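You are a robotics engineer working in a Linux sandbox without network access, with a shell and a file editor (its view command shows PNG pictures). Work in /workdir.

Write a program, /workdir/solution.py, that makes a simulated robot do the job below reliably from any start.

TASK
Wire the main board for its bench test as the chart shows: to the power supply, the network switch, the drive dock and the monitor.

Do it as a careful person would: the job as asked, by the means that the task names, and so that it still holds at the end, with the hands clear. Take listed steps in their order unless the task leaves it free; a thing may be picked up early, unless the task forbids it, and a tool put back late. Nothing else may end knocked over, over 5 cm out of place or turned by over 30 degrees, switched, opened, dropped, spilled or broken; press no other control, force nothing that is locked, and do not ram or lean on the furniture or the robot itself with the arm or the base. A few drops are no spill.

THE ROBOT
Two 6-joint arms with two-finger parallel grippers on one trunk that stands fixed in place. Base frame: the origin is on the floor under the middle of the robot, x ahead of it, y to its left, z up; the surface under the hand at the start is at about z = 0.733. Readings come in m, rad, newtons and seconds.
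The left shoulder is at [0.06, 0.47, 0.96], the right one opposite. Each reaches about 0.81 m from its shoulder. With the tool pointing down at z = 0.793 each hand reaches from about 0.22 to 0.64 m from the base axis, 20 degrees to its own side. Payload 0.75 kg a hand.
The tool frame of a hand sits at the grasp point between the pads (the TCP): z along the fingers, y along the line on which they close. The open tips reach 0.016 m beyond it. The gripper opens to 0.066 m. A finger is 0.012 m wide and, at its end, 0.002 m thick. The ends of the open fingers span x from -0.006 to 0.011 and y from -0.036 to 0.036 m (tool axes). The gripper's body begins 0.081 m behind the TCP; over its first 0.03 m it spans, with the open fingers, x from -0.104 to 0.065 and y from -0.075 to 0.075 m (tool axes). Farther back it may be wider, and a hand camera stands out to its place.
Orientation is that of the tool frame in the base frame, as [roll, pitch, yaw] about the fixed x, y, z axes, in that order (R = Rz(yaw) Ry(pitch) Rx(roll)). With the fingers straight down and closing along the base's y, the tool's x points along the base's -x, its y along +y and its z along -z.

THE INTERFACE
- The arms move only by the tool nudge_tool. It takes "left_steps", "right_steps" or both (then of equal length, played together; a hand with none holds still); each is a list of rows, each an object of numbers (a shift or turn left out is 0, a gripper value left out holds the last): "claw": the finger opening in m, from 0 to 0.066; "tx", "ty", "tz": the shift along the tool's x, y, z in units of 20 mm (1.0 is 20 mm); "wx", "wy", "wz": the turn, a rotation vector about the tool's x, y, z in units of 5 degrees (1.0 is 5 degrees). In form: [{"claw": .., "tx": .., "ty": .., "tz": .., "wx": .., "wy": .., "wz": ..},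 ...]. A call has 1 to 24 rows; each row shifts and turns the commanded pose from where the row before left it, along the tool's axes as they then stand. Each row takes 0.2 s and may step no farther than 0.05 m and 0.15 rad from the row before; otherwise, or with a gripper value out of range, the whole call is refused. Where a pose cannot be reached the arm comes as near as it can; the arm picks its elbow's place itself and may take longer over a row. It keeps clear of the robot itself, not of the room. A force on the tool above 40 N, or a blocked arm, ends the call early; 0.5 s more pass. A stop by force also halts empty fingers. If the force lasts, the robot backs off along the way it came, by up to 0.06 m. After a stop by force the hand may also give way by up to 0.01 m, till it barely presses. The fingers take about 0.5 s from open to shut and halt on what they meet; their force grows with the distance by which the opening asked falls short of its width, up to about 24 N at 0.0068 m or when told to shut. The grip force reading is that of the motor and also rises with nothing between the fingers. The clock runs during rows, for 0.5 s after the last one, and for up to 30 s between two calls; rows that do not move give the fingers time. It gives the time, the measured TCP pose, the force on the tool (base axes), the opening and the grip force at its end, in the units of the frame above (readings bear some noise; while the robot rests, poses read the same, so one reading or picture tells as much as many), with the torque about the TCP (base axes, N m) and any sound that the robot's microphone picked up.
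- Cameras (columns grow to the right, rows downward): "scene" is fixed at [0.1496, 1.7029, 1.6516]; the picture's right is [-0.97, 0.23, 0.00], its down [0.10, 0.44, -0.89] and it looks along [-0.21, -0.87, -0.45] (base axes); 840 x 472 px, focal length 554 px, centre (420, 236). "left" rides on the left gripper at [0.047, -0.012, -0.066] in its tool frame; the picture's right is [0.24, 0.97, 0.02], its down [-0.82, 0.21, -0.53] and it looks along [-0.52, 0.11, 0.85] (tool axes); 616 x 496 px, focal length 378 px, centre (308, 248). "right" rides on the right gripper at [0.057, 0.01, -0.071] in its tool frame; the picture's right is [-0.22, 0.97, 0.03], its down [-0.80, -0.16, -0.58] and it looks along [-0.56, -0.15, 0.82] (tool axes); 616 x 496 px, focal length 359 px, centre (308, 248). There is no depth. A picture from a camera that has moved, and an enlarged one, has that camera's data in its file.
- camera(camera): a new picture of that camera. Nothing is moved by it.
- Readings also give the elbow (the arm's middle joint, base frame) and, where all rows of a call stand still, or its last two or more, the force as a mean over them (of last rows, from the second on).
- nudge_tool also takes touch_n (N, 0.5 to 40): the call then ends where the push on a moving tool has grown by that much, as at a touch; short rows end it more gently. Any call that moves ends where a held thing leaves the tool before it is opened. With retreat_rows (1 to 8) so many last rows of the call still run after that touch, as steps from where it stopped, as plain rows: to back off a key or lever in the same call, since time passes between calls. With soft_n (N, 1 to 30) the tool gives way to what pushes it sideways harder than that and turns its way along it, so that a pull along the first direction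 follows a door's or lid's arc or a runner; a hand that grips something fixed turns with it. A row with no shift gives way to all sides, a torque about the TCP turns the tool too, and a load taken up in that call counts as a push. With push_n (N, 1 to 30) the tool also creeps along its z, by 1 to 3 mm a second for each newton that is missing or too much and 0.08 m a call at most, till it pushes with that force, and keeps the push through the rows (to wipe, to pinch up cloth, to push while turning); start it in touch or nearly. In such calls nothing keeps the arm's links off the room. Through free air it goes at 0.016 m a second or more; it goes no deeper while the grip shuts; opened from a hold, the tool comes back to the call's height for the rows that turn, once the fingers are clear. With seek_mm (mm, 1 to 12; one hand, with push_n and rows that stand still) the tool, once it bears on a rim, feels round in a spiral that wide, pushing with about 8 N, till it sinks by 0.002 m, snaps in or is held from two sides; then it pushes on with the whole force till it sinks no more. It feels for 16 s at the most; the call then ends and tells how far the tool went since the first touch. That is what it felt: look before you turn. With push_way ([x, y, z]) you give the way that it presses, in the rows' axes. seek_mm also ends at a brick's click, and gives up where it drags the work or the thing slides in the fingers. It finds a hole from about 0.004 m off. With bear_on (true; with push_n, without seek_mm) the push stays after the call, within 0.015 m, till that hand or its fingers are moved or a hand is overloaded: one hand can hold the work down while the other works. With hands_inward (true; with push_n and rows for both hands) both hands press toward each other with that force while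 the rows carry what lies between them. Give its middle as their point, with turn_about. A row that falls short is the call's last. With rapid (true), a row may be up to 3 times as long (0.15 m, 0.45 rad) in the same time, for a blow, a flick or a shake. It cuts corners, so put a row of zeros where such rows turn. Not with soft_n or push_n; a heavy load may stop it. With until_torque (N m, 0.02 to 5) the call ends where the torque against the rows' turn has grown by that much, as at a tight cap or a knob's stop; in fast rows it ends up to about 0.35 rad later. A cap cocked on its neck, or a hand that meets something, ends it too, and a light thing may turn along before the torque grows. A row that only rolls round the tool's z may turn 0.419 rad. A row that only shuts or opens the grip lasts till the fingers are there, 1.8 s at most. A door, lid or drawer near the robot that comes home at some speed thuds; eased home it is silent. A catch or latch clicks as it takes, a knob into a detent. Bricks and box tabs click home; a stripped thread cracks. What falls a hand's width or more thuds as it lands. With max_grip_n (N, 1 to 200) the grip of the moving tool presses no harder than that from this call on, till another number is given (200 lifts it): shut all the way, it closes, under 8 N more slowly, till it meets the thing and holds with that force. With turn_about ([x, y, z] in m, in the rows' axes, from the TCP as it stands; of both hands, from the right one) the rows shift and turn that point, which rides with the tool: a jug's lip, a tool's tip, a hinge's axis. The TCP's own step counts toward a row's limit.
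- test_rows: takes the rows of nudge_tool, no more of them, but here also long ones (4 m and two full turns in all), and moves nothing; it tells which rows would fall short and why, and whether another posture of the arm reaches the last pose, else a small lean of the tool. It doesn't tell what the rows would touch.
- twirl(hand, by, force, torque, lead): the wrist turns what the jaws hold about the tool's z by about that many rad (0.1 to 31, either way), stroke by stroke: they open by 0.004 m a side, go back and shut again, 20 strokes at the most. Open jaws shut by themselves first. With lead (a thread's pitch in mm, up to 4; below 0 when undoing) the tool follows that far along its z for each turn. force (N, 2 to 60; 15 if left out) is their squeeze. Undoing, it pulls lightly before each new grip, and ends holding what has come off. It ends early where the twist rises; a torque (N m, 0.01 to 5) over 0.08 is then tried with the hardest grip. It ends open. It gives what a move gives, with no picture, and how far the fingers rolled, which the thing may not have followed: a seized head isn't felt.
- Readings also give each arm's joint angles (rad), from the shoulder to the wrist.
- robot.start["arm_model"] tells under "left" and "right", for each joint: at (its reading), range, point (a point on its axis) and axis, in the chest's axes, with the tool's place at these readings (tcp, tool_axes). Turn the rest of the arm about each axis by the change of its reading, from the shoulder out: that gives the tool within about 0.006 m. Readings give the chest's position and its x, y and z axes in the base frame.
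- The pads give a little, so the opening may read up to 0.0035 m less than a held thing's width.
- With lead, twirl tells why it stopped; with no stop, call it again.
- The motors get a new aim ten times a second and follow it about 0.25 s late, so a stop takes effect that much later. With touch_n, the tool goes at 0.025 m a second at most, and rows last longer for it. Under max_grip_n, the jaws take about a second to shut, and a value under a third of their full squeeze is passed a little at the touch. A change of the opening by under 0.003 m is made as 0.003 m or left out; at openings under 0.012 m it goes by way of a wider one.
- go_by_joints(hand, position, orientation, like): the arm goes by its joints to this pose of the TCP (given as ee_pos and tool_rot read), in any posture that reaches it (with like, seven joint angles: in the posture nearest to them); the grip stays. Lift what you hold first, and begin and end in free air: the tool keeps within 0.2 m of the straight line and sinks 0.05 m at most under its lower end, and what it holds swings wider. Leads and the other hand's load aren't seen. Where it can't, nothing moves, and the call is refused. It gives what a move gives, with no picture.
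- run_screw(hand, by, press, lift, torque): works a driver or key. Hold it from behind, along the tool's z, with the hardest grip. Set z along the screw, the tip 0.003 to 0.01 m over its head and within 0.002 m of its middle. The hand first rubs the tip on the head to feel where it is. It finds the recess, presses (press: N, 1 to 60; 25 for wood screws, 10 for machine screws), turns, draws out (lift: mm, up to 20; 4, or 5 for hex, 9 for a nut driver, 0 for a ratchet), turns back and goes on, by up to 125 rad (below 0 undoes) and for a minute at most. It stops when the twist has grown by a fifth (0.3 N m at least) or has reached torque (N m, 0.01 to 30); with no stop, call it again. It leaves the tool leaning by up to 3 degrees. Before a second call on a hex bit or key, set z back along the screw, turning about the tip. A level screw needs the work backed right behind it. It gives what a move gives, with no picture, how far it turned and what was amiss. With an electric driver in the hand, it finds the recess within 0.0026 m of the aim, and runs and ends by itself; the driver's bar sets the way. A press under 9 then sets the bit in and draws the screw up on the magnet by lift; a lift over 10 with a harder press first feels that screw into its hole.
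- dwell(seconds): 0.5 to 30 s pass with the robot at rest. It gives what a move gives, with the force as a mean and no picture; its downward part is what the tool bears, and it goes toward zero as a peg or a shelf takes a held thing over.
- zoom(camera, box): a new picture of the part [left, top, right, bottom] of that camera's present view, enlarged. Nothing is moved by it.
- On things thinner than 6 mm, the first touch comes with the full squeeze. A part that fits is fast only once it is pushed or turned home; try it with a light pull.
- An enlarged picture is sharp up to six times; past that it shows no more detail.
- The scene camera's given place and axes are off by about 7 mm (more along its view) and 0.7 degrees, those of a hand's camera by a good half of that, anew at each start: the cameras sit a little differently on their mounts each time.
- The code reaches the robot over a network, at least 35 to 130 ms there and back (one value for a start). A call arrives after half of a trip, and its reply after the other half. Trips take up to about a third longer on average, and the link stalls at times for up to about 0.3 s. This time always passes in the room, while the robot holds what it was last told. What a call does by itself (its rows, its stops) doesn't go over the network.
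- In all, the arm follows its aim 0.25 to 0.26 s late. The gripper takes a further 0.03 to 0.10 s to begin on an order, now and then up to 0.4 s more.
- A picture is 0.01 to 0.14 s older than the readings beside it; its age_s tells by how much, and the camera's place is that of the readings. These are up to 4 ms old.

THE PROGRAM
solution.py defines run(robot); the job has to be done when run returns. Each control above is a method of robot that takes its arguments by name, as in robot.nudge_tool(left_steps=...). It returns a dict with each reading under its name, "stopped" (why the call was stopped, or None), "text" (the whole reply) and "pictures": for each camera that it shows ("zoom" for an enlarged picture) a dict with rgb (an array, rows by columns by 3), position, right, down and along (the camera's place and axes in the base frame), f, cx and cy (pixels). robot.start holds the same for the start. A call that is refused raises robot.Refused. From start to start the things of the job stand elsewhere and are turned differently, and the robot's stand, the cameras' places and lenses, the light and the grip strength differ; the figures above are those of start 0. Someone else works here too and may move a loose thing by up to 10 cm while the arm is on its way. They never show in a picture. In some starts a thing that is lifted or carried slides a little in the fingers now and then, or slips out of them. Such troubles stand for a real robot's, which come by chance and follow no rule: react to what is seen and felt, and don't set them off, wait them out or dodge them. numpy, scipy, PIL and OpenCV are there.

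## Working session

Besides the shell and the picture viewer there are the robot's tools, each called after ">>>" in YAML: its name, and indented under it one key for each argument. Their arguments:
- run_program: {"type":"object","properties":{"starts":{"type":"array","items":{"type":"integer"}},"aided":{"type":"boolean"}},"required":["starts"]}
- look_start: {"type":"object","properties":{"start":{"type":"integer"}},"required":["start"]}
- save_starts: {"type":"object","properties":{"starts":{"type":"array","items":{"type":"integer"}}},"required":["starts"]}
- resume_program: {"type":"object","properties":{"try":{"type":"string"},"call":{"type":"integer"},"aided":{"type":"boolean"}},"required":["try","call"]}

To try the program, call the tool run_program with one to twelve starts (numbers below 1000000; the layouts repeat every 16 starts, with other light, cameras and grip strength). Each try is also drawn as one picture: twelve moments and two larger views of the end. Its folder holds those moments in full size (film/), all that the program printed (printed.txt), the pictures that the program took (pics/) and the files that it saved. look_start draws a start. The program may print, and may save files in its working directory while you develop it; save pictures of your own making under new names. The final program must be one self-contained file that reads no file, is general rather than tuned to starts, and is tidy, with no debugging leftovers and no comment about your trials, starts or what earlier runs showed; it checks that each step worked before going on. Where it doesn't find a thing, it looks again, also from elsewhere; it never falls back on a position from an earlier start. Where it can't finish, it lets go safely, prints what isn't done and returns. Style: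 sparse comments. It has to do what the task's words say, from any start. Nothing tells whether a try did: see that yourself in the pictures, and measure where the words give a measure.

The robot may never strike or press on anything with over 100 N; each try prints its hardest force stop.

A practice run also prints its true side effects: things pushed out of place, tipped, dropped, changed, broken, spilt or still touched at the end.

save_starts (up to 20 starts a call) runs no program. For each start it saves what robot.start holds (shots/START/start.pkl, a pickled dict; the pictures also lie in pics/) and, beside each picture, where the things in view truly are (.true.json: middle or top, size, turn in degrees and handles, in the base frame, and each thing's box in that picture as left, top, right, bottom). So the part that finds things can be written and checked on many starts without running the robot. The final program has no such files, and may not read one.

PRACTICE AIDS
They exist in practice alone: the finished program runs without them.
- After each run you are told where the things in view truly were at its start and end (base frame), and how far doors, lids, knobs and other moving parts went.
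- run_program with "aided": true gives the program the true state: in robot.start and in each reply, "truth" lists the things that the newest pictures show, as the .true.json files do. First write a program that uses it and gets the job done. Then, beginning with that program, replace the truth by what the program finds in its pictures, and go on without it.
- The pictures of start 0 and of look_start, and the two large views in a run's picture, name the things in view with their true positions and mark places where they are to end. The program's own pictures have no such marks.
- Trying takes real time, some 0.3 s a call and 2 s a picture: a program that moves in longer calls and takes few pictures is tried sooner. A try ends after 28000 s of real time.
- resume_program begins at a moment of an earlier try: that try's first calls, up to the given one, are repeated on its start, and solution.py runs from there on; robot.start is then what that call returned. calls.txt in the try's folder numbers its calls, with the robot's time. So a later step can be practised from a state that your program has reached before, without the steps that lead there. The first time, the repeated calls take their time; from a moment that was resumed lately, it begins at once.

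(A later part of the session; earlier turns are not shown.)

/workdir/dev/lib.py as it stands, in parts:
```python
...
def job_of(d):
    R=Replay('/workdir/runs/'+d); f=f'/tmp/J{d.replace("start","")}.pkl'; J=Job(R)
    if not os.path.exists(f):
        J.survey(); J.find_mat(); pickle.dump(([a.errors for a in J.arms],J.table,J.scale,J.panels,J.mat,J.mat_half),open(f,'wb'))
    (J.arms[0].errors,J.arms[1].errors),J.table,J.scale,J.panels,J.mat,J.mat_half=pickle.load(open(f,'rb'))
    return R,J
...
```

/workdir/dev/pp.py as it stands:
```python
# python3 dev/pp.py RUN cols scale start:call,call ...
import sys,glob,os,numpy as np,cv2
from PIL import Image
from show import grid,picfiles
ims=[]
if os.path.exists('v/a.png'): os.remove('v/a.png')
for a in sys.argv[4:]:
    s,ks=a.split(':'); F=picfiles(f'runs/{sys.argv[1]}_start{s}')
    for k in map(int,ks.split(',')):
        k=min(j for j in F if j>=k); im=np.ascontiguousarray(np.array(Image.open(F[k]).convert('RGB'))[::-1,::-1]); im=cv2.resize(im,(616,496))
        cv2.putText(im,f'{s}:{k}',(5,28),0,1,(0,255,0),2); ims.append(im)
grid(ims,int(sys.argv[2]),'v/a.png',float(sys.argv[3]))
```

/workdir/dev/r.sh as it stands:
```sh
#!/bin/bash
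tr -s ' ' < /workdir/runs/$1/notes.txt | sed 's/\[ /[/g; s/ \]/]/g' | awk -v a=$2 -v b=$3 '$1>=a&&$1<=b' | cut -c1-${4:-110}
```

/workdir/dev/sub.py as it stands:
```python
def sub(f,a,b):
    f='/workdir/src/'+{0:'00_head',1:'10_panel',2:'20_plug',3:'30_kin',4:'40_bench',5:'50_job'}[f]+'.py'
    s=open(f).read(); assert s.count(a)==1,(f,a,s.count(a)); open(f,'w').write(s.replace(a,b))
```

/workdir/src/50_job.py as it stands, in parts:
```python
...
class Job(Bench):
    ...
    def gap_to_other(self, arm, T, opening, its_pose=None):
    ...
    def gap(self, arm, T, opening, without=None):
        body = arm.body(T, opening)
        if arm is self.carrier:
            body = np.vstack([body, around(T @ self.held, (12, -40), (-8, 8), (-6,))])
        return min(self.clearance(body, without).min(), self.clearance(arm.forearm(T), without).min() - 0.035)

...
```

```bash
cd /workdir && python3 dev/s.py 027_start41 027_start42 027_start43 027_start45 027_start46 027_start47 | cut -c1-220
```

```text
## 027_start41
36 dock-blue R20/0.0 hold:17 f:21x12N d0.2 dev[32 9 -2] !: hold lost snap
147 board-blue L20/0.0 line:6 f:20x15N d0.1 dev[8 6 -2] pull:16x7N d-0.2 dev[-21 1 -4]
265 board-yellow L20/0.0 hold:20 f:24x17N d-0.5 dev[6 -0 -15] !: snap stopped in row 1 (right hand): the force on  pull:13x6N d-0.7 dev[-24 0 -7]
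404 supply-red L15/8.6 f:19x3N d-5. dev[18 24 -1] @502 the supply is out of sight
505 supply-red i:1.00/-3.3 L10/5.6 f:35x18N d2.6 dev[64 21 -13] pull:10x4N d2.5 dev[28 24 -11]
612 board-white R40/1.7 @628 the plug is not seen in the fingers
634 board-white R40/1.7 @655 the plug is not seen in the fingers
661 board-white lk:3 R40/1.7 hold:20 f:21x13N d-1.1 dev[-12 -5 -2]
790 monitor-white R25/0.2 f:14x11N d-0. dev[6 2 -0]
858 clear-board-red L10/6.7>
891 switch-yellow lk:3 L15/0.1 f:22x14N d-0.5 dev[38 3 0]
1008 board-red L10/5.1 hold:19 f:16x10N d0.8 dev[2 -3 -8]
1152 PLUGGED 8 dict_values([1, 1, 1, 2, 3, 1, 1, 1])
wmo 0.99 0.1 | bdo 0.80 -0.3 | wbo 0.99 -1.2 | bbo 1.00 -0.7 | ybo 0.96 -0.3 | rbo 0.97 1. | ysw 1.00 -0.1 | rsu 1.00 0.
## 027_start42
36 board-yellow R35/2.2 hold:21 line:5 moved:1 f:37x33N d1. dev[15 12 1] !: stopped in row 1 (left hand): the force on t hold lost snap stopped in row 1 (right hand): the force on  pull:16x9N d0.5 dev[-18 1 7]
208 switch-yellow L20/0.0 f:26x12N d-0.6 dev[36 -35 20]
308 board-blue R20/0.0 hold:21 f:19x11N d0.1 dev[-2 3 12] pull:12x5N d-0.1 dev[-25 1 7]
432 board-red lk:3 L10/3.9 hold:21 f:24x8N d-0.8 dev[2 0 -3] !: stopped in row 1 (right hand): the force on  hold lost stopped in row 1 (left hand): the force on t
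577 supply-red L25/0.7 line:5 f:73x17N d1.6 dev[71 37 -24] pull:16x4N d-0.5 dev[27 29 -14]
831 monitor-white R20/1.5 f:13x14N d0.4 dev[6 -0 0]
896 clear-board-white R15/2.7>
920 dock-blue R20/0.0 f:20x16N d0.2 dev[22 -2 1]
999 board-white R40/4.0 hold:17 f:26x14N d-1.1 dev[25 -5 7]
1147 board-red i:0.97/-2.6 L25/3.5 hold:20 f:9x12N d-0.3 dev[25 -7 7]
1203 board-white i:0.99/-1.7 home:1
1238 PLUGGED 8 dict_values([1, 1, 1, 2, 1, 1, 1, 2])
rsu 1.00 0.2 | wmo 0.98 0.3 | bdo 0.99 0. | wbo 0.93 -1.8 | bbo 0.99 -0.4 | ybo 0.96 -0.7 | rbo 0.98 -1. | ysw 1.00 -0.2 | rsu 1.00 0.3
## 027_start43
36 board-yellow L20/0.0 hold:20 f:14x11N d0.2 dev[7 0 -2] pull:14x6N d-0.2 dev[-22 0 2]
149 board-blue lk:6 L25/2.4 @202 the plug is not seen in the fingers
208 board-blue L25/1.9 line:5 f:12x7N d-2.8 dev[-6 -1 5] @274 the plug did not go home
277 board-blue i:0.98/-5.8 R35/3.0 hold:21 f:8x10N d-0.2 dev[-5 -0 5] pull:15x7N d-1.5 dev[-23 -2 3]
364 dock-blue R20/0.0 @381 the plug is not seen in the fingers
388 dock-blue R20/0.0 @407 the plug is not seen in the fingers
413 dock-blue lk:3 R30/0.4 f:22x15N d-0.8 dev[46 -7 4] pull:6x2N d-0.8 dev[28 -10 5]
535 supply-red L35/6.7 @564 the plug is not seen in the fingers
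574 supply-red L15/2.7 f:12x5N d0.4 dev[16 9 -3]
643 board-white R35/1.0 hold:20 f:23x12N d-0.5 dev[-10 -2 7]
754 monitor-white R20/0.0 f:17x16N d0. dev[19 -6 3]
840 clear-board-red L5/4.1>
866 switch-yellow L20/0.0 @877 the plug is no longer where it was seen
878 switch-yellow L20/0.0 f:14x17N d0.1 dev[10 -14 8]
959 board-red L10/2.4 hold:18 f:11x10N d1.1 dev[-9 -2 7]
1086 PLUGGED 8 dict_values([1, 3, 3, 2, 1, 1, 2, 1])
wmo 0.96 -0.2 | bdo 0.93 -0.9 | wbo 0.99 -0.6 | bbo 0.97 -0.6 | ybo 0.97 -0.2 | rbo 0.98 0.3 | ysw 1.00 -0. | rsu 1.00 -1.
## 027_start45
36 board-yellow R25/0.1 f:18x11N d0.3 dev[21 -9 0] pull:29x8N d-0.2 dev[-21 -1 2]
158 board-blue lk:3 R20/0.0 hold:20 f:14x10N d0.5 dev[-8 0 6] pull:10x7N d0.3 dev[-23 -1 4]
276 dock-blue R20/0.0 f:14x10N d0.7 dev[2 0 0]
344 supply-red L30/0.4 f:11x11N d-1.7 dev[8 -0 -0]
437 board-white R20/2.1 hold:16 f:22x10N d-0.1 dev[-2 -1 13]
565 monitor-white R20/0.0 f:25x26N d0.4 dev[24 -1 1]
665 clear-board-red L20/3.5>
693 switch-yellow lk:3 L25/0.1 line:5 f:17x11N d-0.2 dev[17 -5 2]
795 board-red L30/4.0 hold:21 line:5 f:29x19N d-3.3 dev[14 4 7] !: left hand out of reach, approached as far as @927 the plug did not go home
933 board-red i:0.97/-3.2 R40/3.3 f:12x11N d-1.4 dev[24 10 3]
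1006 PLUGGED 8 dict_values([1, 1, 1, 1, 1, 1, 1, 2])
wmo 0.98 0.3 | bdo 1.00 0.2 | wbo 1.00 -0.3 | bbo 1.00 -0.5 | ybo 0.99 -0.4 | rbo 0.98 -1.4 | ysw 1.00 0.3 | rsu 1.00 0.6
## 027_start46
36 board-yellow R35/1.7 f:17x14N d-0.6 dev[4 -0 0] pull:19x8N d-1.4 dev[-24 1 4]
155 board-blue lk:2 R20/0.0 hold:21 f:19x11N d-0.2 dev[-16 2 7] pull:5x4N d-0.6 dev[-25 -1 5]
263 dock-blue R20/0.0 line:11 f:29x7N d-7.8 dev[27 -21 13] @376 the plug met the rim of its socket
383 supply-red lk:4 L15/3.1 f:14x12N d-4.9 dev[8 0 -1]
485 monitor-white R20/1.3 f:25x20N d0.4 dev[38 15 -8]
598 clear-board-red L20/1.6>
623 switch-yellow L20/0.0 f:29x17N d-0.2 dev[48 -16 12] pull:7x2N d-0.3 dev[28 -1 3]
742 board-red L40/2.0 !: left hand out of reach, approached as far as @775 the arm was stopped on its way
783 board-red L40/3.7 @799 the plug is no longer where it was seen
800 board-red L40/3.7 @814 the plug is no longer where it was seen
815 board-red lk:3 L20/4.3 hold:20 line:7 f:25x14N d1.4 dev[-2 2 -3]
990 clear-board-white lk:2 @1005 the fingers missed the lead
1005 dock-blue R30/0.4 f:19x13N d-0.5 dev[26 -22 11]
1085 board-white lk:5 R10/4.4 hold:20 f:28x25N d0.9 dev[6 1 2] !: stopped in row 5 (right hand): the force on 
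1247 PLUGGED 8 dict_values([1, 1, 2, 1, 1, 1, 4, 1])
wmo 0.96 -0.1 | bdo 0.84 -0.2 | wbo 0.99 0.2 | bbo 0.76 -0.3 | ybo 0.97 -0.5 | rbo 0.97 0.3 | ysw 1.00 -0.2 | rsu 1.00 -0.8
## 027_start47
36 board-blue lk:3 L20/7.5>
97 board-blue lk:2 R30/2.0 hold:20 f:15x8N d-0.4 dev[3 0 0] pull:9x6N d-0.9 dev[-20 0 -3]
214 board-yellow L25/0.7 hold:20 f:28x16N d1.3 dev[29 -1 -18] pull:23x5N d0.7 dev[-27 0 -4]
389 dock-blue R20/0.0 f:16x10N d0.8 dev[26 -10 7]
461 supply-red L20/1.4 f:11x6N d-4.5 dev[18 3 -0]
550 board-white R40/2.7 hold:21 f:17x10N d-1. dev[-26 2 -3]
653 monitor-white lk:3 R25/0.1 f:21x18N d0.3 dev[4 1 -0] !: snap stopped in row 1 (right hand): the force on 
748 clear-board-red L10/4.1>
777 switch-yellow L20/0.0 f:22x21N d0.9 dev[28 4 -2]
866 board-red L40/2.5 !: left hand out of reach, approached as far as @898 the arm was stopped on its way
905 board-red L40/3.1 !: left hand out of reach, approached as far as @954 the arm was stopped on its way
961 board-red L40/1.7 @1002 a lead is caught
1009 board-red L40/1.7 @1047 a lead is caught
1054 board-red L10/4.4 hold:20 f:39x26N d33.4 dev[-19 1 -4]
1296 PLUGGED 8 dict_values([2, 1, 1, 1, 1, 1, 1, 5])
wmo 0.99 0.1 | bdo 1.00 -0.5 | rbo 0.98 0.8 | ysw 1.00 0.3 | rsu 1.00 0.
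```

```bash
cd /workdir && cp -r src /tmp/src_027 && cd dev && cat > t.py <<'E'
from sub import sub
sub(5,'''    def gap(self, arm, T, opening, without=None):
        body = arm.body(T, opening)
        if arm is self.carrier:
''','''    def gap(self, arm, T, opening, without=None, laden=False):
        body = arm.body(T, opening)
        if laden:
''')
sub(5,'''            gaps = [min(self.gap(arm, T, arm.width), self.gap_to_other(arm, T, arm.width))
''','''            gaps = [min(self.gap(arm, T, arm.width, laden=arm is self.carrier), self.gap_to_other(arm, T, arm.width))
''')
E
python3 t.py; cd ..; dev/r.sh 027_start41 612 700 | head -40; dev/r.sh 027_start43 190 208;  dev/r.sh 027_start43 364 413; dev/r.sh 027_start43 535 570
```

```text
612 ===== board white
617 white [('0.48', '(398 -211 733.4 h-36.7)'), ('0.45', '(451 -184 733.1 h31.7)')]
617 plan right cost 1.78 pitch 40.00 open 31.62 
621 lying 0.92 [-1.2 -1.1 1.8 1.9 -0.7 -0.2]
624 lying 0.83 [-1.3 0. 1.7 3.3 -1. -0.1]
625 down [-0.4 0.5 -0.3 0.2 -0.1 -0.2]
626 width -0.72
628 SETBACK the plug is not seen in the fingers
634 ===== board white
639 panel 24 [1.7 0.2 -0.9 0.2 0. 0.]
640 inspect board white 0.14 [5.7 0.1 0. -0. 0. 1.]
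640 inspect board white 0.01 [-1.8 -0.7 -0.2 0. -5.5 2.8]
645 white [('0.55', '(452 -184 732.8 h30.7)'), ('0.51', '(398 -209 733.3 h-34.8)')]
645 plan right cost 1.78 pitch 40.00 open 31.62 
649 lying 0.91 [-1.2 -1.7 1.7 2.9 -0.4 0.1]
651 lying 0.87 [-0.9 0.1 1.5 3.7 -1.2 0.]
652 down [0.5 1. 0.2 0.3 -0. 0.1]
653 width -0.82
655 SETBACK the plug is not seen in the fingers
661 ===== board white
665 panel 24 [0.4 -0.9 -0.5 0.1 -0.1 0.2]
666 inspect board white 0.08 [0.7 -0.2 -0. 0. -0. 1.1]
666 inspect board white 0.14 [-2.3 0.5 0.3 3.1 4.5 17.9]
671 white [('0.55', '(451 -185 733.4 h31.2)'), ('0.51', '(399 -208 733.9 h-34.0)')]
673 white [('0.55', '(450 -185 733.2 h31.0)'), ('0.48', '(398 -209 733.0 h-35.6)'), ('0.01', '(206 -339 732.1 
673 draw out right 0.11 (398 -209 733.0 h-35.6) [329.45 -169.75 742.39] [276.94 -140.72 750.39]
678 cord 4.20 [0.11 -4.03 0.98]
691 white [('0.55', '(359 -161 733.2 h-21.8)'), ('0.26', '(440 -190 733.1 h12.0)')]
691 plan right cost 1.78 pitch 40.00 open 31.62 
695 lying 0.98 [-1.2 -0.5 0.1 0.8 0.3 0.1]
697 lying 0.97 [0. -0.3 -0. -0.5 0.5 -0.1]
698 down [0.1 0.8 -0.2 0.3 0.1 0.2]
699 width -1.02
191 blue [('1.15', '(346 -48 738.2 h-38.8)'), ('0.15', '(343 38 738.6 h-45.6)'), ('0.01', '(314 -10 739.2 h117
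191 plan left cost 2.40 pitch 25.00 open 28.57 
195 lying 0.76 [0.5 -0.3 -0.5 -2.4 1.1 0.2]
198 lying 0.73 [0.8 0.3 -0.5 -0.5 -0.6 -0.4]
199 down [-0.8 0.7 -0.6 0.1 0. 0.3]
200 width -1.17
202 SETBACK the plug is not seen in the fingers
208 ===== board blue
364 ===== dock blue
369 blue [('0.36', '(358 -100 738.5 h-46.4)')]
369 plan right cost 0.00 pitch 20.00 open 28.57 
373 lying 0.98 [1.1 -0.6 -0.3 -4.8 -1.4 -1.2]
375 lying 0.93 [0.3 0.5 -0.2 -0.4 0.1 -0.]
378 down [1. 0.7 1.4 -0.2 -0.1 0.2]
379 width -1.17
381 SETBACK the plug is not seen in the fingers
388 ===== dock blue
393 panel 22 [0.3 0.6 0.5 -0. 0. -0.]
394 inspect dock blue 0.00 [0. 0. 0. 0. 0. -0.]
394 inspect dock blue 0.00 [-1.8 0.7 0. 0. -0. -20.]
396 blue [('0.37', '(361 -98 738.7 h-46.3)')]
396 plan right cost 0.00 pitch 20.00 open 28.57 
400 lying 0.80 [1.5 0.3 -0.6 -0.7 0.3 0.8]
402 lying 0.95 [-0. 0. -0.2 -0.4 0.3 -0.3]
404 down [0.5 -0.5 -0.9 -0.2 -0.2 -0.2]
405 width -1.17
407 SETBACK the plug is not seen in the fingers
413 ===== dock blue
535 ===== supply red
540 red [('0.53', '(459 362 739.3 h-33.3)')]
540 plan left cost 6.77 pitch 35.00 open 23.69 
544 lying 1.00 [-0.1 -0.1 0. -0. -0.9 -0.6]
547 lying 1.00 [0.6 0.3 -0.4 0. -0.8 0.1]
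548 down [0.6 1. -0.1 0.2 0.1 0.2]
549 width -1.49
551 in hand 0.74 [1.5 -0.1 0.3 -0. -0.9 -0.2]
563 lookout [-38.7 -44.7 59.9] 17
564 SETBACK the plug is not seen in the fingers
```

```bash
cd /workdir && rm -f v/a.png && python3 dev/pp.py 027 4 0.55 41:624,628,655 43:202,375,381,407,564
```

```text
(no output)
```

View /workdir/v/a.png

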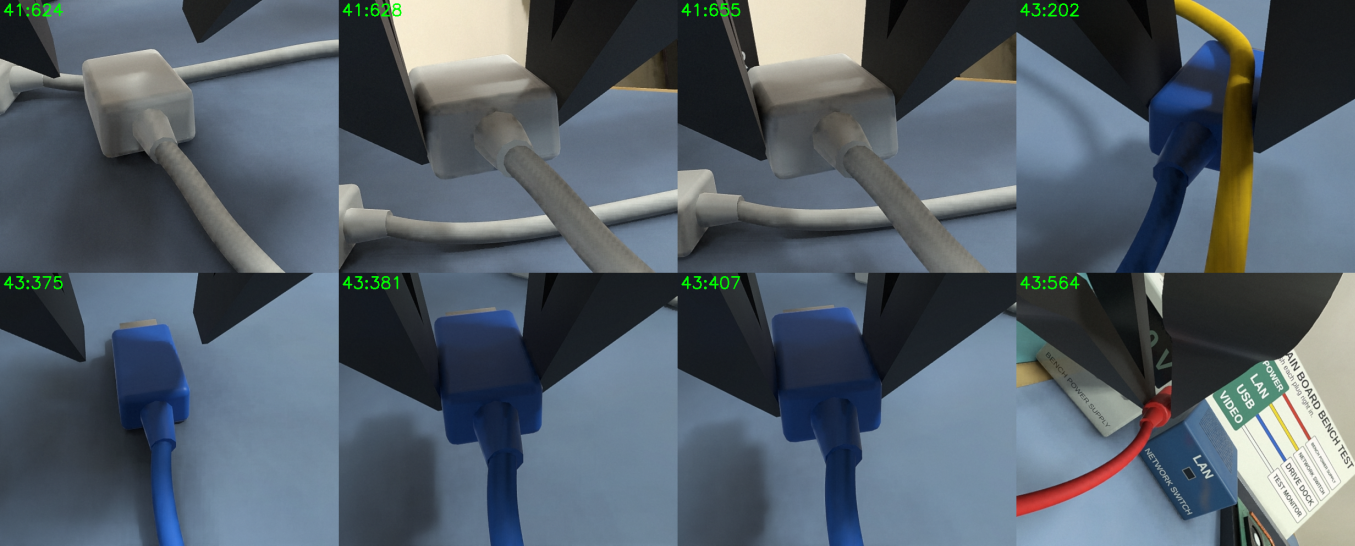

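```bash
cd /workdir && cat src/20_plug.py
```

```text
# ---------------------------------------------------------------- plugs and fingers

# Weights on log R, G, B that rise on a plug, and how far below the plug's own value its edge lies.
TINT = {
    "red": ((1, -1, 0), 0.2, 0.8),
    "yellow": ((0.3, 0.7, -1), 0.35, 0.8),
    "blue": ((-1, 0, 1.25), 0.17, 0.47),
    "white": ((2.2, 0, -1.2), 0.3, 0.7),
}
RELIEF = (10, 4.12, 3.0)
OPEN = 0.066
FINGERTIP = np.array([2.8, 0, 15]) * MM
FINGER_END = np.array([(-10.5, 2.3, -10), (-2.2, 0, 15), (7.8, 0, 15), (7.8, 1.5, 15), (11.8, 10.4, -5)]) * MM


def middle_of(plug):
    return apply(plug, (-15 * MM, 0, 0))


def ring(x, radius, n=36):
    a = np.linspace(0, 2 * np.pi, n, endpoint=False)
    return np.c_[np.full(n, x), radius * np.cos(a), radius * np.sin(a)]


@functools.cache
def plug_parts(colour):
    """Convex point clouds of a plug's body, its strain relief and its metal tip."""
    length, width, height = CHART[colour].body
    arc = np.linspace(0, np.pi / 2, 5)
    if colour == "red":
        body = np.vstack([ring(x + sign * 0.9 * (np.sin(a) - 1), width / 2 + 0.9 * (np.cos(a) - 1))
                          for x, sign in ((0, 1), (-length, -1)) for a in arc])
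    else:
        corner = np.array([(np.sin(a), np.cos(a) * np.cos(b), np.cos(a) * np.sin(b)) for a in arc for b in arc])
        corner = 2 * (corner - 1) + np.array([length, width, height]) / 2
        body = np.vstack([corner * (x, y, z) for x in (1, -1) for y in (1, -1) for z in (1, -1)])
        body[:, 0] -= length / 2
    relief = np.vstack([ring(-length, RELIEF[1]), ring(-length - RELIEF[0], RELIEF[2])])
    y, z = np.divide(CHART[colour].hole, 2) - 0.5
    return body * MM, relief * MM, np.array(list(itertools.product((0, CHART[colour].tip), (-y, y), (-z, z)))) * MM


def along_path(points, spacing):
    """Evenly spaced points on a polyline, with the direction at each."""
    run = np.r_[0, np.cumsum(np.linalg.norm(np.diff(points, axis=0), axis=1))]
    at = np.arange(spacing / 2, run[-1], spacing)
    k = np.searchsorted(run, at) - 1
    way = (points[k + 1] - points[k]) / (run[k + 1] - run[k])[:, None]
    return points[k] + way * (at - run[k])[:, None], way


def normals_of(view, T, points, way):
    d = view.project(T, points + 0.1 * MM * way) - view.project(T, points)
    return np.c_[d[:, 1], -d[:, 0]] / (np.linalg.norm(d, axis=1, keepdims=True) + 1e-12)


def plug_outline(view, colour, T):
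    """Points on the plug's outline and their outward normals in the picture."""
    clouds = plug_parts(colour)
    pixels = [view.project(T, cloud).astype(np.float32) for cloud in clouds]
    hulls = [cv2.convexHull(uv, returnPoints=False)[:, 0] for uv in pixels]
    margin = 0.8 * MM * view.f / max(T[2, 3], 0.02)
    points, normals = [], []
    for k in (0, 1):
        p, way = along_path(clouds[k][np.r_[hulls[k], hulls[k][0]]], MM)
        free = abs(way[:, 0]) >= 0.9 * k
        for other, gap in [(1 - k, margin), (2, 0)][:1 + (colour == "white")]:
            hull = pixels[other][hulls[other]]
            free &= [cv2.pointPolygonTest(hull, tuple(uv), True) < -gap for uv in view.project(T, p)]
        points.append(p[free])
        normals.append(normals_of(view, T, p, way)[free])
    return np.vstack(points), np.vstack(normals)


def sample(image, uv):
    uv = np.asarray(uv, np.float32)
    return cv2.remap(image, uv[..., 0], uv[..., 1], cv2.INTER_LINEAR, borderMode=cv2.BORDER_REPLICATE)


def find_edges(view, field, uv, normals, reach, sharp=None):
    """Where the field falls along each normal, in pixels from uv, and whether it does."""
    t = np.arange(-round(reach) - 6, round(reach) + 7)
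    rays = uv[:, None] + t[:, None] * normals[:, None]
    profile = sample(field, rays)
    fall = (profile[:, :-4] - profile[:, 4:]) * (0.5 + 0.5 * profile[:, :-4])
    j = (fall[:, 4:-4] * (1 - 0.5 * (t[6:-6] / (reach + 1)) ** 2)).argmax(axis=1) + 4
    rows = np.arange(len(uv))
    found = (fall[rows, j] > 0.22) & view.inside(uv, 3)
    if sharp is not None:
        colours = sample(sharp, rays)
        fall = np.linalg.norm(colours[:, 1:-3] - colours[:, 3:-1], axis=2)
        j = j - 2 + fall[rows[:, None], j[:, None] + np.arange(-2, 3)].argmax(axis=1)
    return t[j + 2] + vertex(fall[rows, j - 1], fall[rows, j], fall[rows, j + 1]), found


def ramp(value, zero, one):
    return np.clip((value - zero) / (one - zero), 0, 1)


def behind_fingers(mount, opening, points):
    """Which of these points, given in the camera's axes, the fingers hide."""
    lens, points = mount[:3, 3], apply(mount, points)
    z = np.arange(14.8, -50, -2)[:, None] * MM
    share = (z - lens[2]) / (points[:, 2] - lens[2])
    rays = (points - lens)[:, :2] + (0, 0.7 * MM * np.sign(lens[1]))
    x, y = np.moveaxis(lens[:2] + share[..., None] * rays, -1, 0) / MM
    up, out = 15 - z / MM, abs(y) - opening / 2 / MM
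    inside = (x > -2.2 - 0.33 * up) & (x < 8.2 + 0.2 * up) & (out > 0.1 * up) & (out < 1.8 + 0.445 * up)
    return (inside & (share > 0) & (share < 1)).any(axis=0)


def plug_field(view, colour, T):
    """1 where the picture has the colour of the plug that is thought to be at T, else 0."""
    weights, near, far = TINT[colour]
    logs = np.log(blur(view.rgb, 0.8) + (100 if colour == "red" else 15))
    tint = logs @ np.float32(weights)
    length, _, height = CHART[colour].body
    spots = np.array([[(-x * length, y, height / 2) for x in np.linspace(0.2, 0.85, 8)] for y in (-3, 0, 3)])
    uv = view.project(T, spots * MM)
    own = np.percentile(sample(tint, uv), 30 if colour == "red" else 60)
    unit = {"red": max(0.33, own), "yellow": max(1, own / 1.1)}.get(colour, 1)
    if colour == "white":
        rear = view.project(T, np.array([[(-length, y, z) for y in (-8, -6, 6, 8)] for z in (0, 3)]) * MM)
        top, back = uv.mean(axis=(0, 1)), rear.mean(axis=(0, 1))
        rearward = ramp(np.indices(tint.shape[::-1]).T @ (back - top), top @ (back - top), back @ (back - top))
        own = own + rearward * np.clip(np.median(sample(tint, rear)) + 0.15 - own, -0.6, 0)
    field = ramp(tint, own - far * unit, own - near * unit)
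    if colour == "white":
        warmth = logs[..., 0] - logs[..., 2]
        field *= ramp(warmth - np.median(sample(warmth, uv)), 0.5, 0.25)
    return field.astype(np.float32)


def fit_plug(view, colour, guess, slack, scale=None, reach=3, rear_only=False, gripped=False, mask=0):
    """Pose of a plug in the camera (nominal scale) and the share of its outline that was found.

    With the true scale given, what the fingers hide is left out. Reflections spoil the outline, too: that
    of the front near a socket, and that of a round plug between the fingers.
    """
    T = guess
    sharp = blur(view.rgb, 0.7)
    for stage, span in enumerate((reach, reach, reach * 0.7, 1.5, 1.5, 1.0, 0.7, 0.7)):
        if T[2, 3] < 0.03:
            return guess, 0.0
        if stage in (0, 3):
            field = np.maximum(plug_field(view, colour, T), mask if colour == "white" else 0)
        per_mm = view.f * MM / T[2, 3]
        points, normals = plug_outline(view, colour, T)
        x = points[:, 0] / MM
        spoilt = rear_only & (x > -11) | (gripped and colour == "red") & (abs(x + 17) < 8)
        enough = 0.7 * np.sum(~spoilt)
        if scale:
            spoilt |= behind_fingers(view.arm.mount, view.opening, apply(T, points) * scale)
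        points, normals = points[~spoilt], normals[~spoilt]
        error, found = find_edges(view, field, view.project(T, points), normals, max(2.5, span * per_mm),
                                  sharp if stage > 3 else None)
        J = np.einsum("nk,nkj->nj", normals, view.jacobian(T, points))
        T = robust_step(J[found], error[found], max(0.6, 0.2 * span * per_mm), T, guess, slack)
    return T, np.sum(found & (abs(error) < max(1.0, 0.3 * per_mm))) / max(len(points), enough)


def colour_masks(view, mat):
    """Soft masks of the four lead colours, judged against the colour of the mat."""
    r, g, b = np.moveaxis(np.log(blur(view.rgb, 0.8) + 12) - np.log(mat + 12), 2, 0)
    warm, green = r - b, g - (r + b) / 2
    masks = {
        "red": np.minimum(ramp(r - g, 0.45, 0.75), ramp(green, -0.05, -0.2)),
        "yellow": np.minimum(ramp(g - b, 0.5, 0.8), ramp(r - g, -0.1, 0.05)),
        "blue": np.minimum(ramp(warm, -0.2, -0.45), ramp(b, -0.9, -0.6)),
        "white": np.min([ramp(r + 1.2 * warm, 0.35, 0.65), ramp(warm, 0.02, 0.1), ramp(warm, 0.7, 0.55),
                         ramp(r, -0.1, 0.1)], axis=0),
    }
    return {colour: mask.astype(np.float32) for colour, mask in masks.items()}


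def best_cover(view, colour, mask, poses, reach=12):
    """Of these poses, each shifted about on the table, the one whose outline suits the mask, with its score."""
    steps = np.arange(-reach, reach + 1, 2) * MM
    shifts = np.array([(x, y, 0) for x in steps for y in steps]) @ view.pose[:3, :3]
    best = (-1, None)
    for T in poses:
        points, normals = plug_outline(view, colour, T)
        uv = view.project(np.eye(4), apply(T, points)[::2] + shifts[:, None])
        out = normals[::2] * 2 * MM * view.f / T[2, 3]
        score = (sample(mask, uv - out) - 0.8 * sample(mask, uv + out)).mean(axis=1)
        if score.max() > best[0]:
            best = (score.max(), frame(p=shifts[score.argmax()]) @ T)
    return best


def foot_of(colour, plug, scale=1.0):
    return apply(plug, np.vstack(plug_parts(colour)) * scale)[:, 2].min()


def fit_tilted(view, camera, table_z, colour, mask, near, scale=None):
    """Fits a plug that is seen about where near is, but which its lead may have lifted or rolled."""
    ray, poses = middle_of(near) - camera[:3, 3], []
    rolls = (0,) if colour == "red" else (0, 22, -22)
    for swing, pitch, roll in itertools.product(range(-36, 37, 12), (0, 12, 24), rolls):
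        T = frame(turn([0, pitch * DEG, 0]) @ turn([roll * DEG, 0, 0])) @ shift(15 * MM)
        spot = camera[:3, 3] + ray * (table_z - foot_of(colour, T) - camera[2, 3]) / ray[2]
        poses.append(inv(camera) @ upright(spot, heading_of(near) + swing * DEG) @ T)
    T = best_cover(view, colour, mask, poses)[1]
    return fit_plug(view, colour, T, (3, 3, 1.5, 0.1 if colour == "red" else 8, 6, 8), scale, mask=mask)


def lying_plugs(view, camera, table_z, colour, mask, allowed, tilted):
    """World poses (nominal scale) of the plugs of one colour that lie on the table, with their quality."""
    length, width, height = CHART[colour].body
    z = table_z + height / 2 * MM
    corner = camera[:2, 3] + 0.2 * camera[:2, 2] - 0.3
    to_camera = inv(camera)
    H = view.K @ np.c_[to_camera[:3, :2] * MM, apply(to_camera, (*corner, z))]
    top = cv2.warpPerspective(mask, H, (600, 600), flags=cv2.INTER_LINEAR | cv2.WARP_INVERSE_MAP)
    thick = cv2.distanceTransform((top > 0.5).astype(np.uint8), cv2.DIST_L2, 5)
    thickest = cv2.dilate(thick, np.ones((15, 15)))
    rows, columns = np.nonzero((thick > 0.33 * width) & (thick > thickest - 1) & (thickest < 20))
    spots = np.c_[corner + np.c_[columns, rows] * MM, np.full(len(rows), z)][np.argsort(-thick[rows, columns])]
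    spots = spots[allowed(spots) & (apply(to_camera, spots)[:, 2] > 0.06)]
    plugs = []
    for _ in range(12):
        if not len(spots):
            break
        poses = [to_camera @ upright(spots[0], a * DEG) @ shift(length / 2 * MM) for a in range(0, 360, 10)]
        score, T = best_cover(view, colour, mask, poses)
        spots = spots[np.linalg.norm(spots - spots[0], axis=1) > 0.014]
        if score < 0.4:
            continue
        T, quality = fit_plug(view, colour, T, (5, 5, 0.5, 1.5, 1, 8), mask=mask)
        if quality < 0.8 and tilted:
            other, better = fit_tilted(view, camera, table_z, colour, mask, camera @ T)
            if better > quality + 0.08:
                T, quality = other, better - 0.08
        if quality > 0.45 or score > 0.55:
            plug = camera @ T
            local = apply(inv(plug), spots) / MM
            spots = spots[(abs(local[:, 0] + length / 2 + 4) > length / 2 + 8) | (abs(local[:, 1]) > width / 2 + 3)]
            plugs.append((plug, quality))
    return plugs


def trace_lead(view, masks, colour, plug, height):
    """Frames along the lead behind a plug, x toward the plug, each with how much other leads crowd it."""
    def cover(mask, T, xs, ys):
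        return sample(mask, view.project(inv(view.pose), around(T, xs, ys, (0,)))[None]).mean()

    others = sum(masks.values()) - masks[colour]
    T, spots = upright(apply(plug, (-0.04, 0, 0)), heading_of(plug)), []
    for _ in range(13):
        bends = [T @ upright((0, 0, 0), angle * DEG) for angle in sorted(range(-30, 31, 3), key=abs)]
        T = max(bends, key=lambda T: round(cover(masks[colour], T, (-4, -8, -12, -16), (-2, 0, 2)), 1))
        T = T @ shift(-0.009, 0, (height - T[2, 3]) / 3)
        if cover(masks[colour], T, (-4, 0, 4), (0,)) > 0.4:
            spots.append((T, cover(others, T, range(-24, 25, 2), range(-20, 21, 2))))
    return spots


def fit_fingers(view, bright, guess, opening):
    """Pose of the tool in the camera, from the dark fingertips in front of the brightest background seen."""
    field = ramp(np.log(blur(bright, 0.8) + 15), np.log(55), np.log(135)).astype(np.float32)
    path = FINGER_END + (0, opening / 2, 0)
    points, way = (np.vstack(part) for part in zip(along_path(path[::-1], MM), along_path(path * (1, -1, 1), MM)))
    normals = -normals_of(view, guess, points, way)
    steps = np.arange(-9, 9.1, 1) * MM
    shifts = np.array([(x, y, z) for x in steps for y in steps for z in steps[::3]])
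    uv = view.project(np.eye(4), apply(guess, points) + shifts[:, None])
    score = (sample(field, uv + 4 * normals) - sample(field, uv - 4 * normals)).mean(axis=1)
    T = frame(p=shifts[score.argmax()]) @ guess
    for span in (8, 6, 4, 3, 3):
        error, found = find_edges(view, 1 - field, view.project(T, points), normals, span, np.dstack([bright] * 2))
        J = np.einsum("nk,nkj->nj", normals, view.jacobian(T, points))
        T = robust_step(J[found], error[found], 0.25 * span, T, guess, (3, 3, 3, 0.1, 0.1, 0.1))
    return T, float(np.mean(found & (abs(error) < 1.5)))
```

```bash
cd /workdir && cat src/10_panel.py; cat dev/mkheld.py dev/evheld.py dev/debug.py
```

```text
# ---------------------------------------------------------------- pictures

class View:
    def __init__(self, picture):
        self.rgb = np.asarray(picture["rgb"], np.float32)
        self.f = picture["f"]
        self.K = np.array([[self.f, 0, picture["cx"] - 0.5], [0, self.f, picture["cy"] - 0.5], [0, 0, 1]])
        axes = np.array([picture["right"], picture["down"], picture["along"]], float).T
        self.pose = frame(Rotation.from_matrix(axes).as_matrix(), picture["position"])
        self.grey = self.rgb.min(axis=2)
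        self.arm, self.q, self.opening, self.plugs = None, None, OPEN, {}

    def project(self, T, points):
        c = apply(T, points)
        return c[..., :2] / np.maximum(c[..., 2:], 1e-3) * self.f + self.K[:2, 2]

    def inside(self, uv, margin=0):
        return np.all((uv >= margin) & (uv <= np.array(self.grey.shape[::-1]) - 1 - margin), axis=-1)

    def jacobian(self, T, points):
        """Pixel motion of the points per shift and turn of T in its own axes."""
        c = apply(T, points)
        by_point = np.zeros((len(c), 2, 3))
        by_point[:, 0, 0] = by_point[:, 1, 1] = self.f / c[:, 2]
        by_point[:, :, 2] = -self.f * c[:, :2] / c[:, 2:] ** 2
        by_shift = by_point @ T[:3, :3]
        return np.concatenate([by_shift, np.cross(points[:, None], by_shift)], axis=2)

    def face_on(self, T, corner, size, step):
        """The plane x = 0 of T as seen from the front; corner is the y, z of its first pixel."""
        H = self.K @ np.c_[-T[:3, 1] * step, -T[:3, 2] * step, apply(T, (0, *corner))]
        shrink = step * self.f / max(T[2, 3], 0.03)
        grey = cv2.GaussianBlur(self.grey, (0, 0), 0.4 * shrink) if shrink > 1.2 else self.grey
        return cv2.warpPerspective(grey, H, size, flags=cv2.INTER_LINEAR | cv2.WARP_INVERSE_MAP,
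                                   borderMode=cv2.BORDER_REPLICATE)


def robust_step(J, error, spread, T, prior, slack):
    """One Gauss-Newton step on pixel errors, pulled toward a prior pose that has this slack in mm and degrees."""
    w = 1 / (1 + (error / (2.5 * spread)) ** 2) ** 2 / spread ** 2
    stiff = 1 / (np.repeat([MM, DEG], 3) * slack) ** 2
    normal = (J.T * w) @ J + np.diag(stiff)
    return moved(T, np.linalg.solve(normal, (J.T * w) @ error + stiff * offset(T, prior)))


def blur(image, sigma):
    return cv2.GaussianBlur(image, (0, 0), sigma)


def vertex(a, b, c):
    return np.clip(0.5 * (a - c) / (a - 2 * b + c - 1e-9), -1, 1)


# ---------------------------------------------------------------- panels

def sockets_of(name):
    return {c: lead.board_y if name == "board" else 0 for c, lead in CHART.items()
            if name in ("board", lead.device)}


@functools.cache
def panel_image(name, step):
    """Drawing of a panel at step mm a pixel, the y, z of its first pixel, and its marks."""
    (_, width, height), words = PANELS[name]
    y0, z0 = width / 2 - 2, height - SOCKET_Z - 2
    y, z = np.meshgrid(np.arange(y0, -y0 - 0.1, -0.25), np.arange(z0, 1.9 - SOCKET_Z, -0.25))
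    ground = {"supply": 1.0, "switch": 0.15}.get(name, 0.03)
    image = np.full(y.shape, ground, np.float32)
    lettering = cv2.imdecode(np.frombuffer(base64.b64decode(LETTERING), np.uint8), cv2.IMREAD_GRAYSCALE) > 0
    column = sum(8 * w + 1 for n in list(PANELS)[:list(PANELS).index(name)] for _, _, w in PANELS[n].words)
    marks = []
    for wy, wz, w in words:
        r, c = round(4 * (z0 - wz - 6)), round(4 * (y0 - wy - w))
        image[r:r + 49, c:c + 8 * w + 1][lettering[:, column:column + 8 * w + 1]] = name != "supply"
        column += 8 * w + 1
        marks += [(v, wz, 5, 6) for v in np.linspace(wy - w + 5, wy + w - 5, round((w - 5) / 2.5) + 1)]
    for colour, sy in sockets_of(name).items():
        w, h = np.divide(CHART[colour].hole, 2)
        d = np.hypot(y - sy, z) - w if colour == "red" else np.maximum(abs(y - sy) - w, abs(z) - h)
        if name == "board":
            image[(abs(y - sy) < 13) & (abs(z) < 10.5)] = 0.6
        for edge, value in ((0.6, 0.75), (0, 0.0)):
            image += np.clip(0.5 + 4 * (edge - d), 0, 1) * (value - image)
        marks.append((sy, 0, w + 2.5, h + 2.5))
    if name == "supply":
        image[(abs(y) < 40.7) & (z > 38) & (z < 76)] = 0.1
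    pick = round(step * 4)
    return blur(image, 0.9 * pick)[::pick, ::pick].copy(), (y0, z0), marks


def match_marks(view, name, T, step, reach):
    image, (y0, z0), marks = panel_image(name, step)
    r = round(reach / step)
    size = (image.shape[1] + 2 * r, image.shape[0] + 2 * r)
    seen = blur(view.face_on(T, ((y0 + r * step) * MM, (z0 + r * step) * MM), size, step * MM), 0.8)
    coarse = T[2, 3] / view.f / (step * MM)
    image = blur(image, 0.7 * coarse) if coarse > 0.7 else image
    points, found = [], []
    for y, z, w, h in marks:
        if not view.inside(view.project(T, np.array([(0, y - w, z - h), (0, y + w, z + h)]) * MM)).all():
            continue
        c0, c1, r0, r1 = (round(v / step) for v in (y0 - y - w, y0 - y + w, z0 - z - h, z0 - z + h))
        score = cv2.matchTemplate(seen[r0:r1 + 2 * r + 1, c0:c1 + 2 * r + 1], image[r0:r1 + 1, c0:c1 + 1],
                                  cv2.TM_CCOEFF_NORMED)
        _, best, _, (c, k) = cv2.minMaxLoc(score)
        if best > 0.75 and 0 < c < 2 * r and 0 < k < 2 * r:
            dy, dz = c - r + vertex(*score[k, c - 1:c + 2]), k - r + vertex(*score[k - 1:k + 2, c])
            points.append((0.27 if z else 0, y, z))
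            found.append((0, y - dy * step, z - dz * step))
    return np.reshape(points, (-1, 3)) * MM, np.reshape(found, (-1, 3)) * MM


def fit_panel(view, name, guess, reach=8, slack=(50, 50, 50, 10, 10, 10), least=6):
    """Pose of a panel in the camera (nominal scale) with its matched points and pixels, or None."""
    if guess[2, 3] < 0.04:
        return None
    T = guess
    fine = 0.25 if T[2, 3] / view.f < 0.45 * MM else 0.5
    for step, span in ((0.5, reach), (0.5, 3), (fine, 1.5)):
        points, found = match_marks(view, name, T, step, span)
        if len(points) < min(least, 5):
            return None
        d = found - points
        allowed = 0.8 * MM + 0.08 * np.linalg.norm(points - points[:, None], axis=2)
        agree = np.linalg.norm(d - d[:, None], axis=2) < allowed
        keep = agree[agree.sum(axis=1).argmax()]
        points, pixels = points[keep], view.project(T, found[keep])
        for spread in np.array([4, 2, 1, 0.5, 0.25, 0.12]) * MM * view.f / T[2, 3]:
            error = (pixels - view.project(T, points)).ravel()
            T = robust_step(view.jacobian(T, points).reshape(-1, 6), error, max(spread * 0.6, 0.25), T, guess, slack)
    good = np.linalg.norm(pixels - view.project(T, points), axis=1) < max(0.7, 0.25 * MM * view.f / T[2, 3])
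    return (T, points[good], pixels[good]) if good.sum() >= least else None


def search_panel(view, name, table_z, headings, share=0.55):
    """Finds a panel anywhere in a picture by this share of its marks, standing about one of these headings."""
    step = 1.25
    image, (y0, z0), marks = panel_image(name, step)
    pattern = image - blur(image, 3)
    camera = view.pose[:3, 3]
    drop = (camera[2] - table_z) / MM - SOCKET_Z
    hits = []
    for heading in headings:
        for distance in 130 * 1.07 ** np.arange(20):
            T = inv(view.pose) @ upright(camera, heading) @ shift(distance * MM, 0, -drop * MM)
            wide, tall = 0.75 * distance, 20 + 0.11 * (distance + drop ** 2 / distance)
            size = (image.shape[1] + round(2 * wide / step), image.shape[0] + round(2 * tall / step))
            seen = view.face_on(T, ((y0 + wide) * MM, (z0 + tall) * MM), size, step * MM)
            seen = blur(np.sqrt(seen), 0.8)
            seen -= blur(seen, 3)
            seen[::2, ::2] += 0.3
            _, best, _, (c, r) = cv2.minMaxLoc(cv2.matchTemplate(seen, pattern, cv2.TM_CCOEFF_NORMED))
            hits.append((best, T @ shift(0, (wide - c * step) * MM, (tall - r * step) * MM)))
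    hits.sort(key=lambda hit: -hit[0])
    for _, T in hits[:8]:
        fit = fit_panel(view, name, T)
        fit = fit and fit_panel(view, name, fit[0])
        if fit and len(fit[1]) >= share * len(marks) and any(np.ptp(fit[1][:, 1:], axis=0) > (0.12, 0.02)):
            return fit
    return None
exec(open('lib.py').read())
os.chdir('/workdir')
S=[]
for d in sys.argv[1:]:
    R,J=job_of(d); n=Counter()
    for l in open(f'runs/{d}/notes.txt'):
        w=l.split()
        if len(w)<3: continue
        if w[1]=='=====': colour=w[-1]; name=w[-2]
        if w[1]=='plan':
            arm=J.arms[w[2]=='right']; n[colour,name]+=1
            g=dict(d=d,colour=colour,name=name,pitch=float(w[6]),scale=J.scale,mount=arm.mount,held=inv(J.grip_on(colour,float(w[6])*DEG)),pics=[])
            if n[colour,name]<3: S.append(g)
        if w[1]=='in' or 'not seen in the fingers' in l:
            k=int(w[0]); p=list(R.calls[k-1][2]['pictures'].values())[0]; g['pics'].append((k,R.files[k],p)); g['width']=width_at(R,arm,k)
pickle.dump([g for g in S if len(g['pics'])>1],open('dev/held.pkl','wb'))
exec(open('lib.py').read())
os.chdir('/workdir')
if len(sys.argv)>3: exec(open(sys.argv[3]).read())
from types import SimpleNamespace as NS
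S=pickle.load(open('dev/held.pkl','rb')); ims=[]; show=eval(sys.argv[2]) if len(sys.argv)>2 else []
J=Job.__new__(Job)
for colour in sys.argv[1].split(','):
  Q=[];D=[];A=[];bad=[]
  for i,g in enumerate(S):
    if g['colour']!=colour: continue
    J.held=g['held']; J.scale=g['scale']; H=[]; q_=[]
    for j,(k,f,p) in enumerate(g['pics'][:5]):
        v=View(dict(p,rgb=np.array(Image.open(f).convert('RGB')))); v.pose=g['mount']; v.opening=g['width']; v.scale=J.scale; v.arm=NS(mount=g['mount'],pose=np.eye(4),width=g['width'])
        h=J.see_held(v,colour,globals().get('GRIPPED',(4,1,4,.7,8,.7))); J.held=J.held if h is None else h; H.append(J.held@shift(.009)); q_.append(J.quality); T=J.in_view(v,J.held)
        if (i,j) in show:
            uv=v.project(T,plug_outline(v,colour,T)[0]); n=int(np.ptp(uv,axis=0).max()*1.3); x,y=(uv.mean(0)-n/2).astype(int).clip(0); z=300/n
            for im in (v.rgb,np.dstack([plug_field(v,colour,T)*255]*3)):
                im=cv2.resize(im[y:y+n,x:x+n].astype(np.uint8),None,fx=z,fy=z,interpolation=cv2.INTER_CUBIC)
                for u in uv: cv2.circle(im,tuple(((u-(x,y)+.5)*z).astype(int)),1,(0,255,0),-1)
                ims.append(flip(im))
    d=np.array([mmdeg(offset(g['held']@shift(.009),h)) for h in H]); Q+=q_; D+=list(d-d.mean(0)); A+=list(d)
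    if min(q_)<.5 or abs(d[:,1]).max()>1.2 or np.ptp(d[:,0])>2.5 or abs(d[:,[3,5]]).max()>2: bad.append(f"{i}/s{g['d'][9:]} q{min(q_):.2f} x{d[:,0].round(0).astype(int)} y{abs(d[:,1]).max()} a{abs(d[:,[3,5]]).max()}")
  print(colour,len(Q),'q %.2f'%np.mean(Q),'rms',np.sqrt(np.mean(np.square(D),0)),'abs',np.sqrt(np.mean(np.square(A),0)),'\n    ',' | '.join(bad))
if ims: grid(ims,4,'v/a.png')

# ======== development only
import pickle, traceback, time
np.set_printoptions(precision=2, suppress=True, linewidth=200)
TRACE = []
NOTES = []
class Tap:
    def __init__(s, robot):
        s.robot = robot; s.start = robot.start; s.Refused = robot.Refused; s.calls = []
    def __getattr__(s, name):
        def call(**kw):
            try:
                r = getattr(s.robot, name)(**kw)
            except s.Refused as e:
                s.calls.append((name, kw, {'refused': str(e)})); note('REFUSED', name, e); raise
            s.calls.append((name, kw, {k: ({c: {a: b for a, b in p.items() if a != 'rgb'} for c, p in v.items()} if k == 'pictures' else v) for k, v in r.items()}))
            extra = [l for l in r['text'].split('\n') if l.strip() and not l.startswith(('time', 'left_', 'right_', 'chest', 'stops so far')) and 'joints allow' not in l] if name not in ('camera', 'zoom') else []
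            if extra: note('  !', ' | '.join(extra)[:150])
            return r
        return call
TAP = None
def note(*a):
    NOTES.append('%d ' % (len(TAP.calls) if TAP else 0) + ' '.join('%.2f' % x if isinstance(x, (float, np.floating)) else str(x) for x in a))
def mmdeg(d): return np.r_[d[:3] / MM, d[3:] / DEG].round(1)
def xyh(T): return '(%.0f %.0f %.1f h%.1f)' % (*(T[:3, 3] / MM), heading_of(T) / DEG)
_run = run
def run(robot):
    global TAP
    TAP = Tap(robot); t0 = time.process_time()
    try:
        _run(TAP)
    except Exception:
        note(traceback.format_exc()); print(traceback.format_exc()[-600:])
    finally:
        note('cpu', time.process_time() - t0)
        if type(robot).__name__ != 'Replay':
            pickle.dump((robot.start, TAP.calls, TRACE), open('log.pkl', 'wb'))
            open('notes.txt', 'w').write('\n'.join(NOTES) + '\n')
```

```bash
cd /workdir/dev && ls /tmp/J0*.pkl | tr '\n' ' '; sed -i "s/if n\[colour,name\]<3: S.append(g)/if n[colour,name]<5: S.append(g)/; s/len(g\['pics'\])>1/len(g['pics'])>0/" mkheld.py
cat > t2.py <<'E'
exec(open('lib.py').read())
for d in sys.argv[1:]: job_of(d)
E
(OMP_NUM_THREADS=1 python3 t2.py 027_start{32,33,34,35,41} & OMP_NUM_THREADS=1 python3 t2.py 027_start{42,43,44,45,46,47} & wait) 2>&1 | tail -3; time python3 mkheld.py $(cd ../runs; ls -d 027_* 024_*) && time python3 evheld.py red,yellow,blue,white
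```

```text
/tmp/J014_0.pkl /tmp/J014_1.pkl /tmp/J018_2.pkl /tmp/J018_3.pkl /tmp/J018_4.pkl /tmp/J018_5.pkl /tmp/J018_7.pkl /tmp/J018_8.pkl /tmp/J022_8.pkl /tmp/J024_32.pkl /tmp/J024_33.pkl /tmp/J024_34.pkl /tmp/J024_35.pkl /tmp/J024_38.pkl /tmp/J024_40.pkl /tmp/J027_36.pkl red 197 q 0.92 rms [0.3  0.11 0.48 0.05 1.02 0.2 ] abs [1.5  0.23 1.29 0.1  2.36 0.51] 
     11/s32 q0.00 x[0] y0.0 a0.0 | 86/s32 q0.00 x[-1 -1] y0.2 a0.2 | 87/s32 q0.00 x[-1 -1] y0.0 a0.1 | 113/s34 q0.00 x[ 0 -2] y0.2 a0.9 | 131/s36 q0.41 x[1 0 0 0] y0.2 a0.4 | 169/s43 q0.00 x[0 0] y0.0 a0.0
yellow 161 q 0.91 rms [0.23 0.1  0.25 0.15 1.13 0.18] abs [0.99 0.19 1.4  0.32 2.73 0.4 ] 
     
blue 181 q 0.92 rms [0.4  0.16 0.29 0.25 0.71 0.27] abs [1.09 0.26 0.91 0.43 1.63 0.48] 
     56/s38 q0.45 x[1 0 1 1] y0.4 a0.6 | 163/s43 q0.24 x[0] y0.0 a0.0 | 164/s43 q0.26 x[0 2 0 3] y1.1 a2.8 | 166/s43 q0.38 x[0] y0.0 a0.0 | 167/s43 q0.38 x[0] y0.0 a0.0
white 178 q 0.86 rms [0.4  0.17 0.32 0.16 0.62 0.21] abs [1.09 0.26 0.84 0.34 1.27 0.42] 
     35/s35 q0.49 x[0 0 0 0] y0.1 a0.3 | 54/s38 q0.50 x[4 3 3 3] y0.6 a0.6 | 74/s40 q0.61 x[ 2  0 -3  1  1] y0.8 a0.5 | 111/s34 q0.73 x[4 1 1 0] y0.5 a0.7 | 145/s41 q0.29 x[0] y0.0 a0.0 | 146/s41 q0.31 x[0] y0.0 a0.0 | 147/s41 q0.66 x[ 1  0 -1  0] y1.8 a2.7
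real	0m23.240s
user	0m26.369s
sys	0m0.396s

real	0m29.706s
user	0m26.915s
sys	0m2.823s
```

```bash
cd /workdir/dev && rm -f ../v/a.png; python3 evheld.py red,blue,white "[(86,1),(169,1),(166,0),(145,0),(147,1),(35,0)]" >/dev/null
```

```text
(no output)
```

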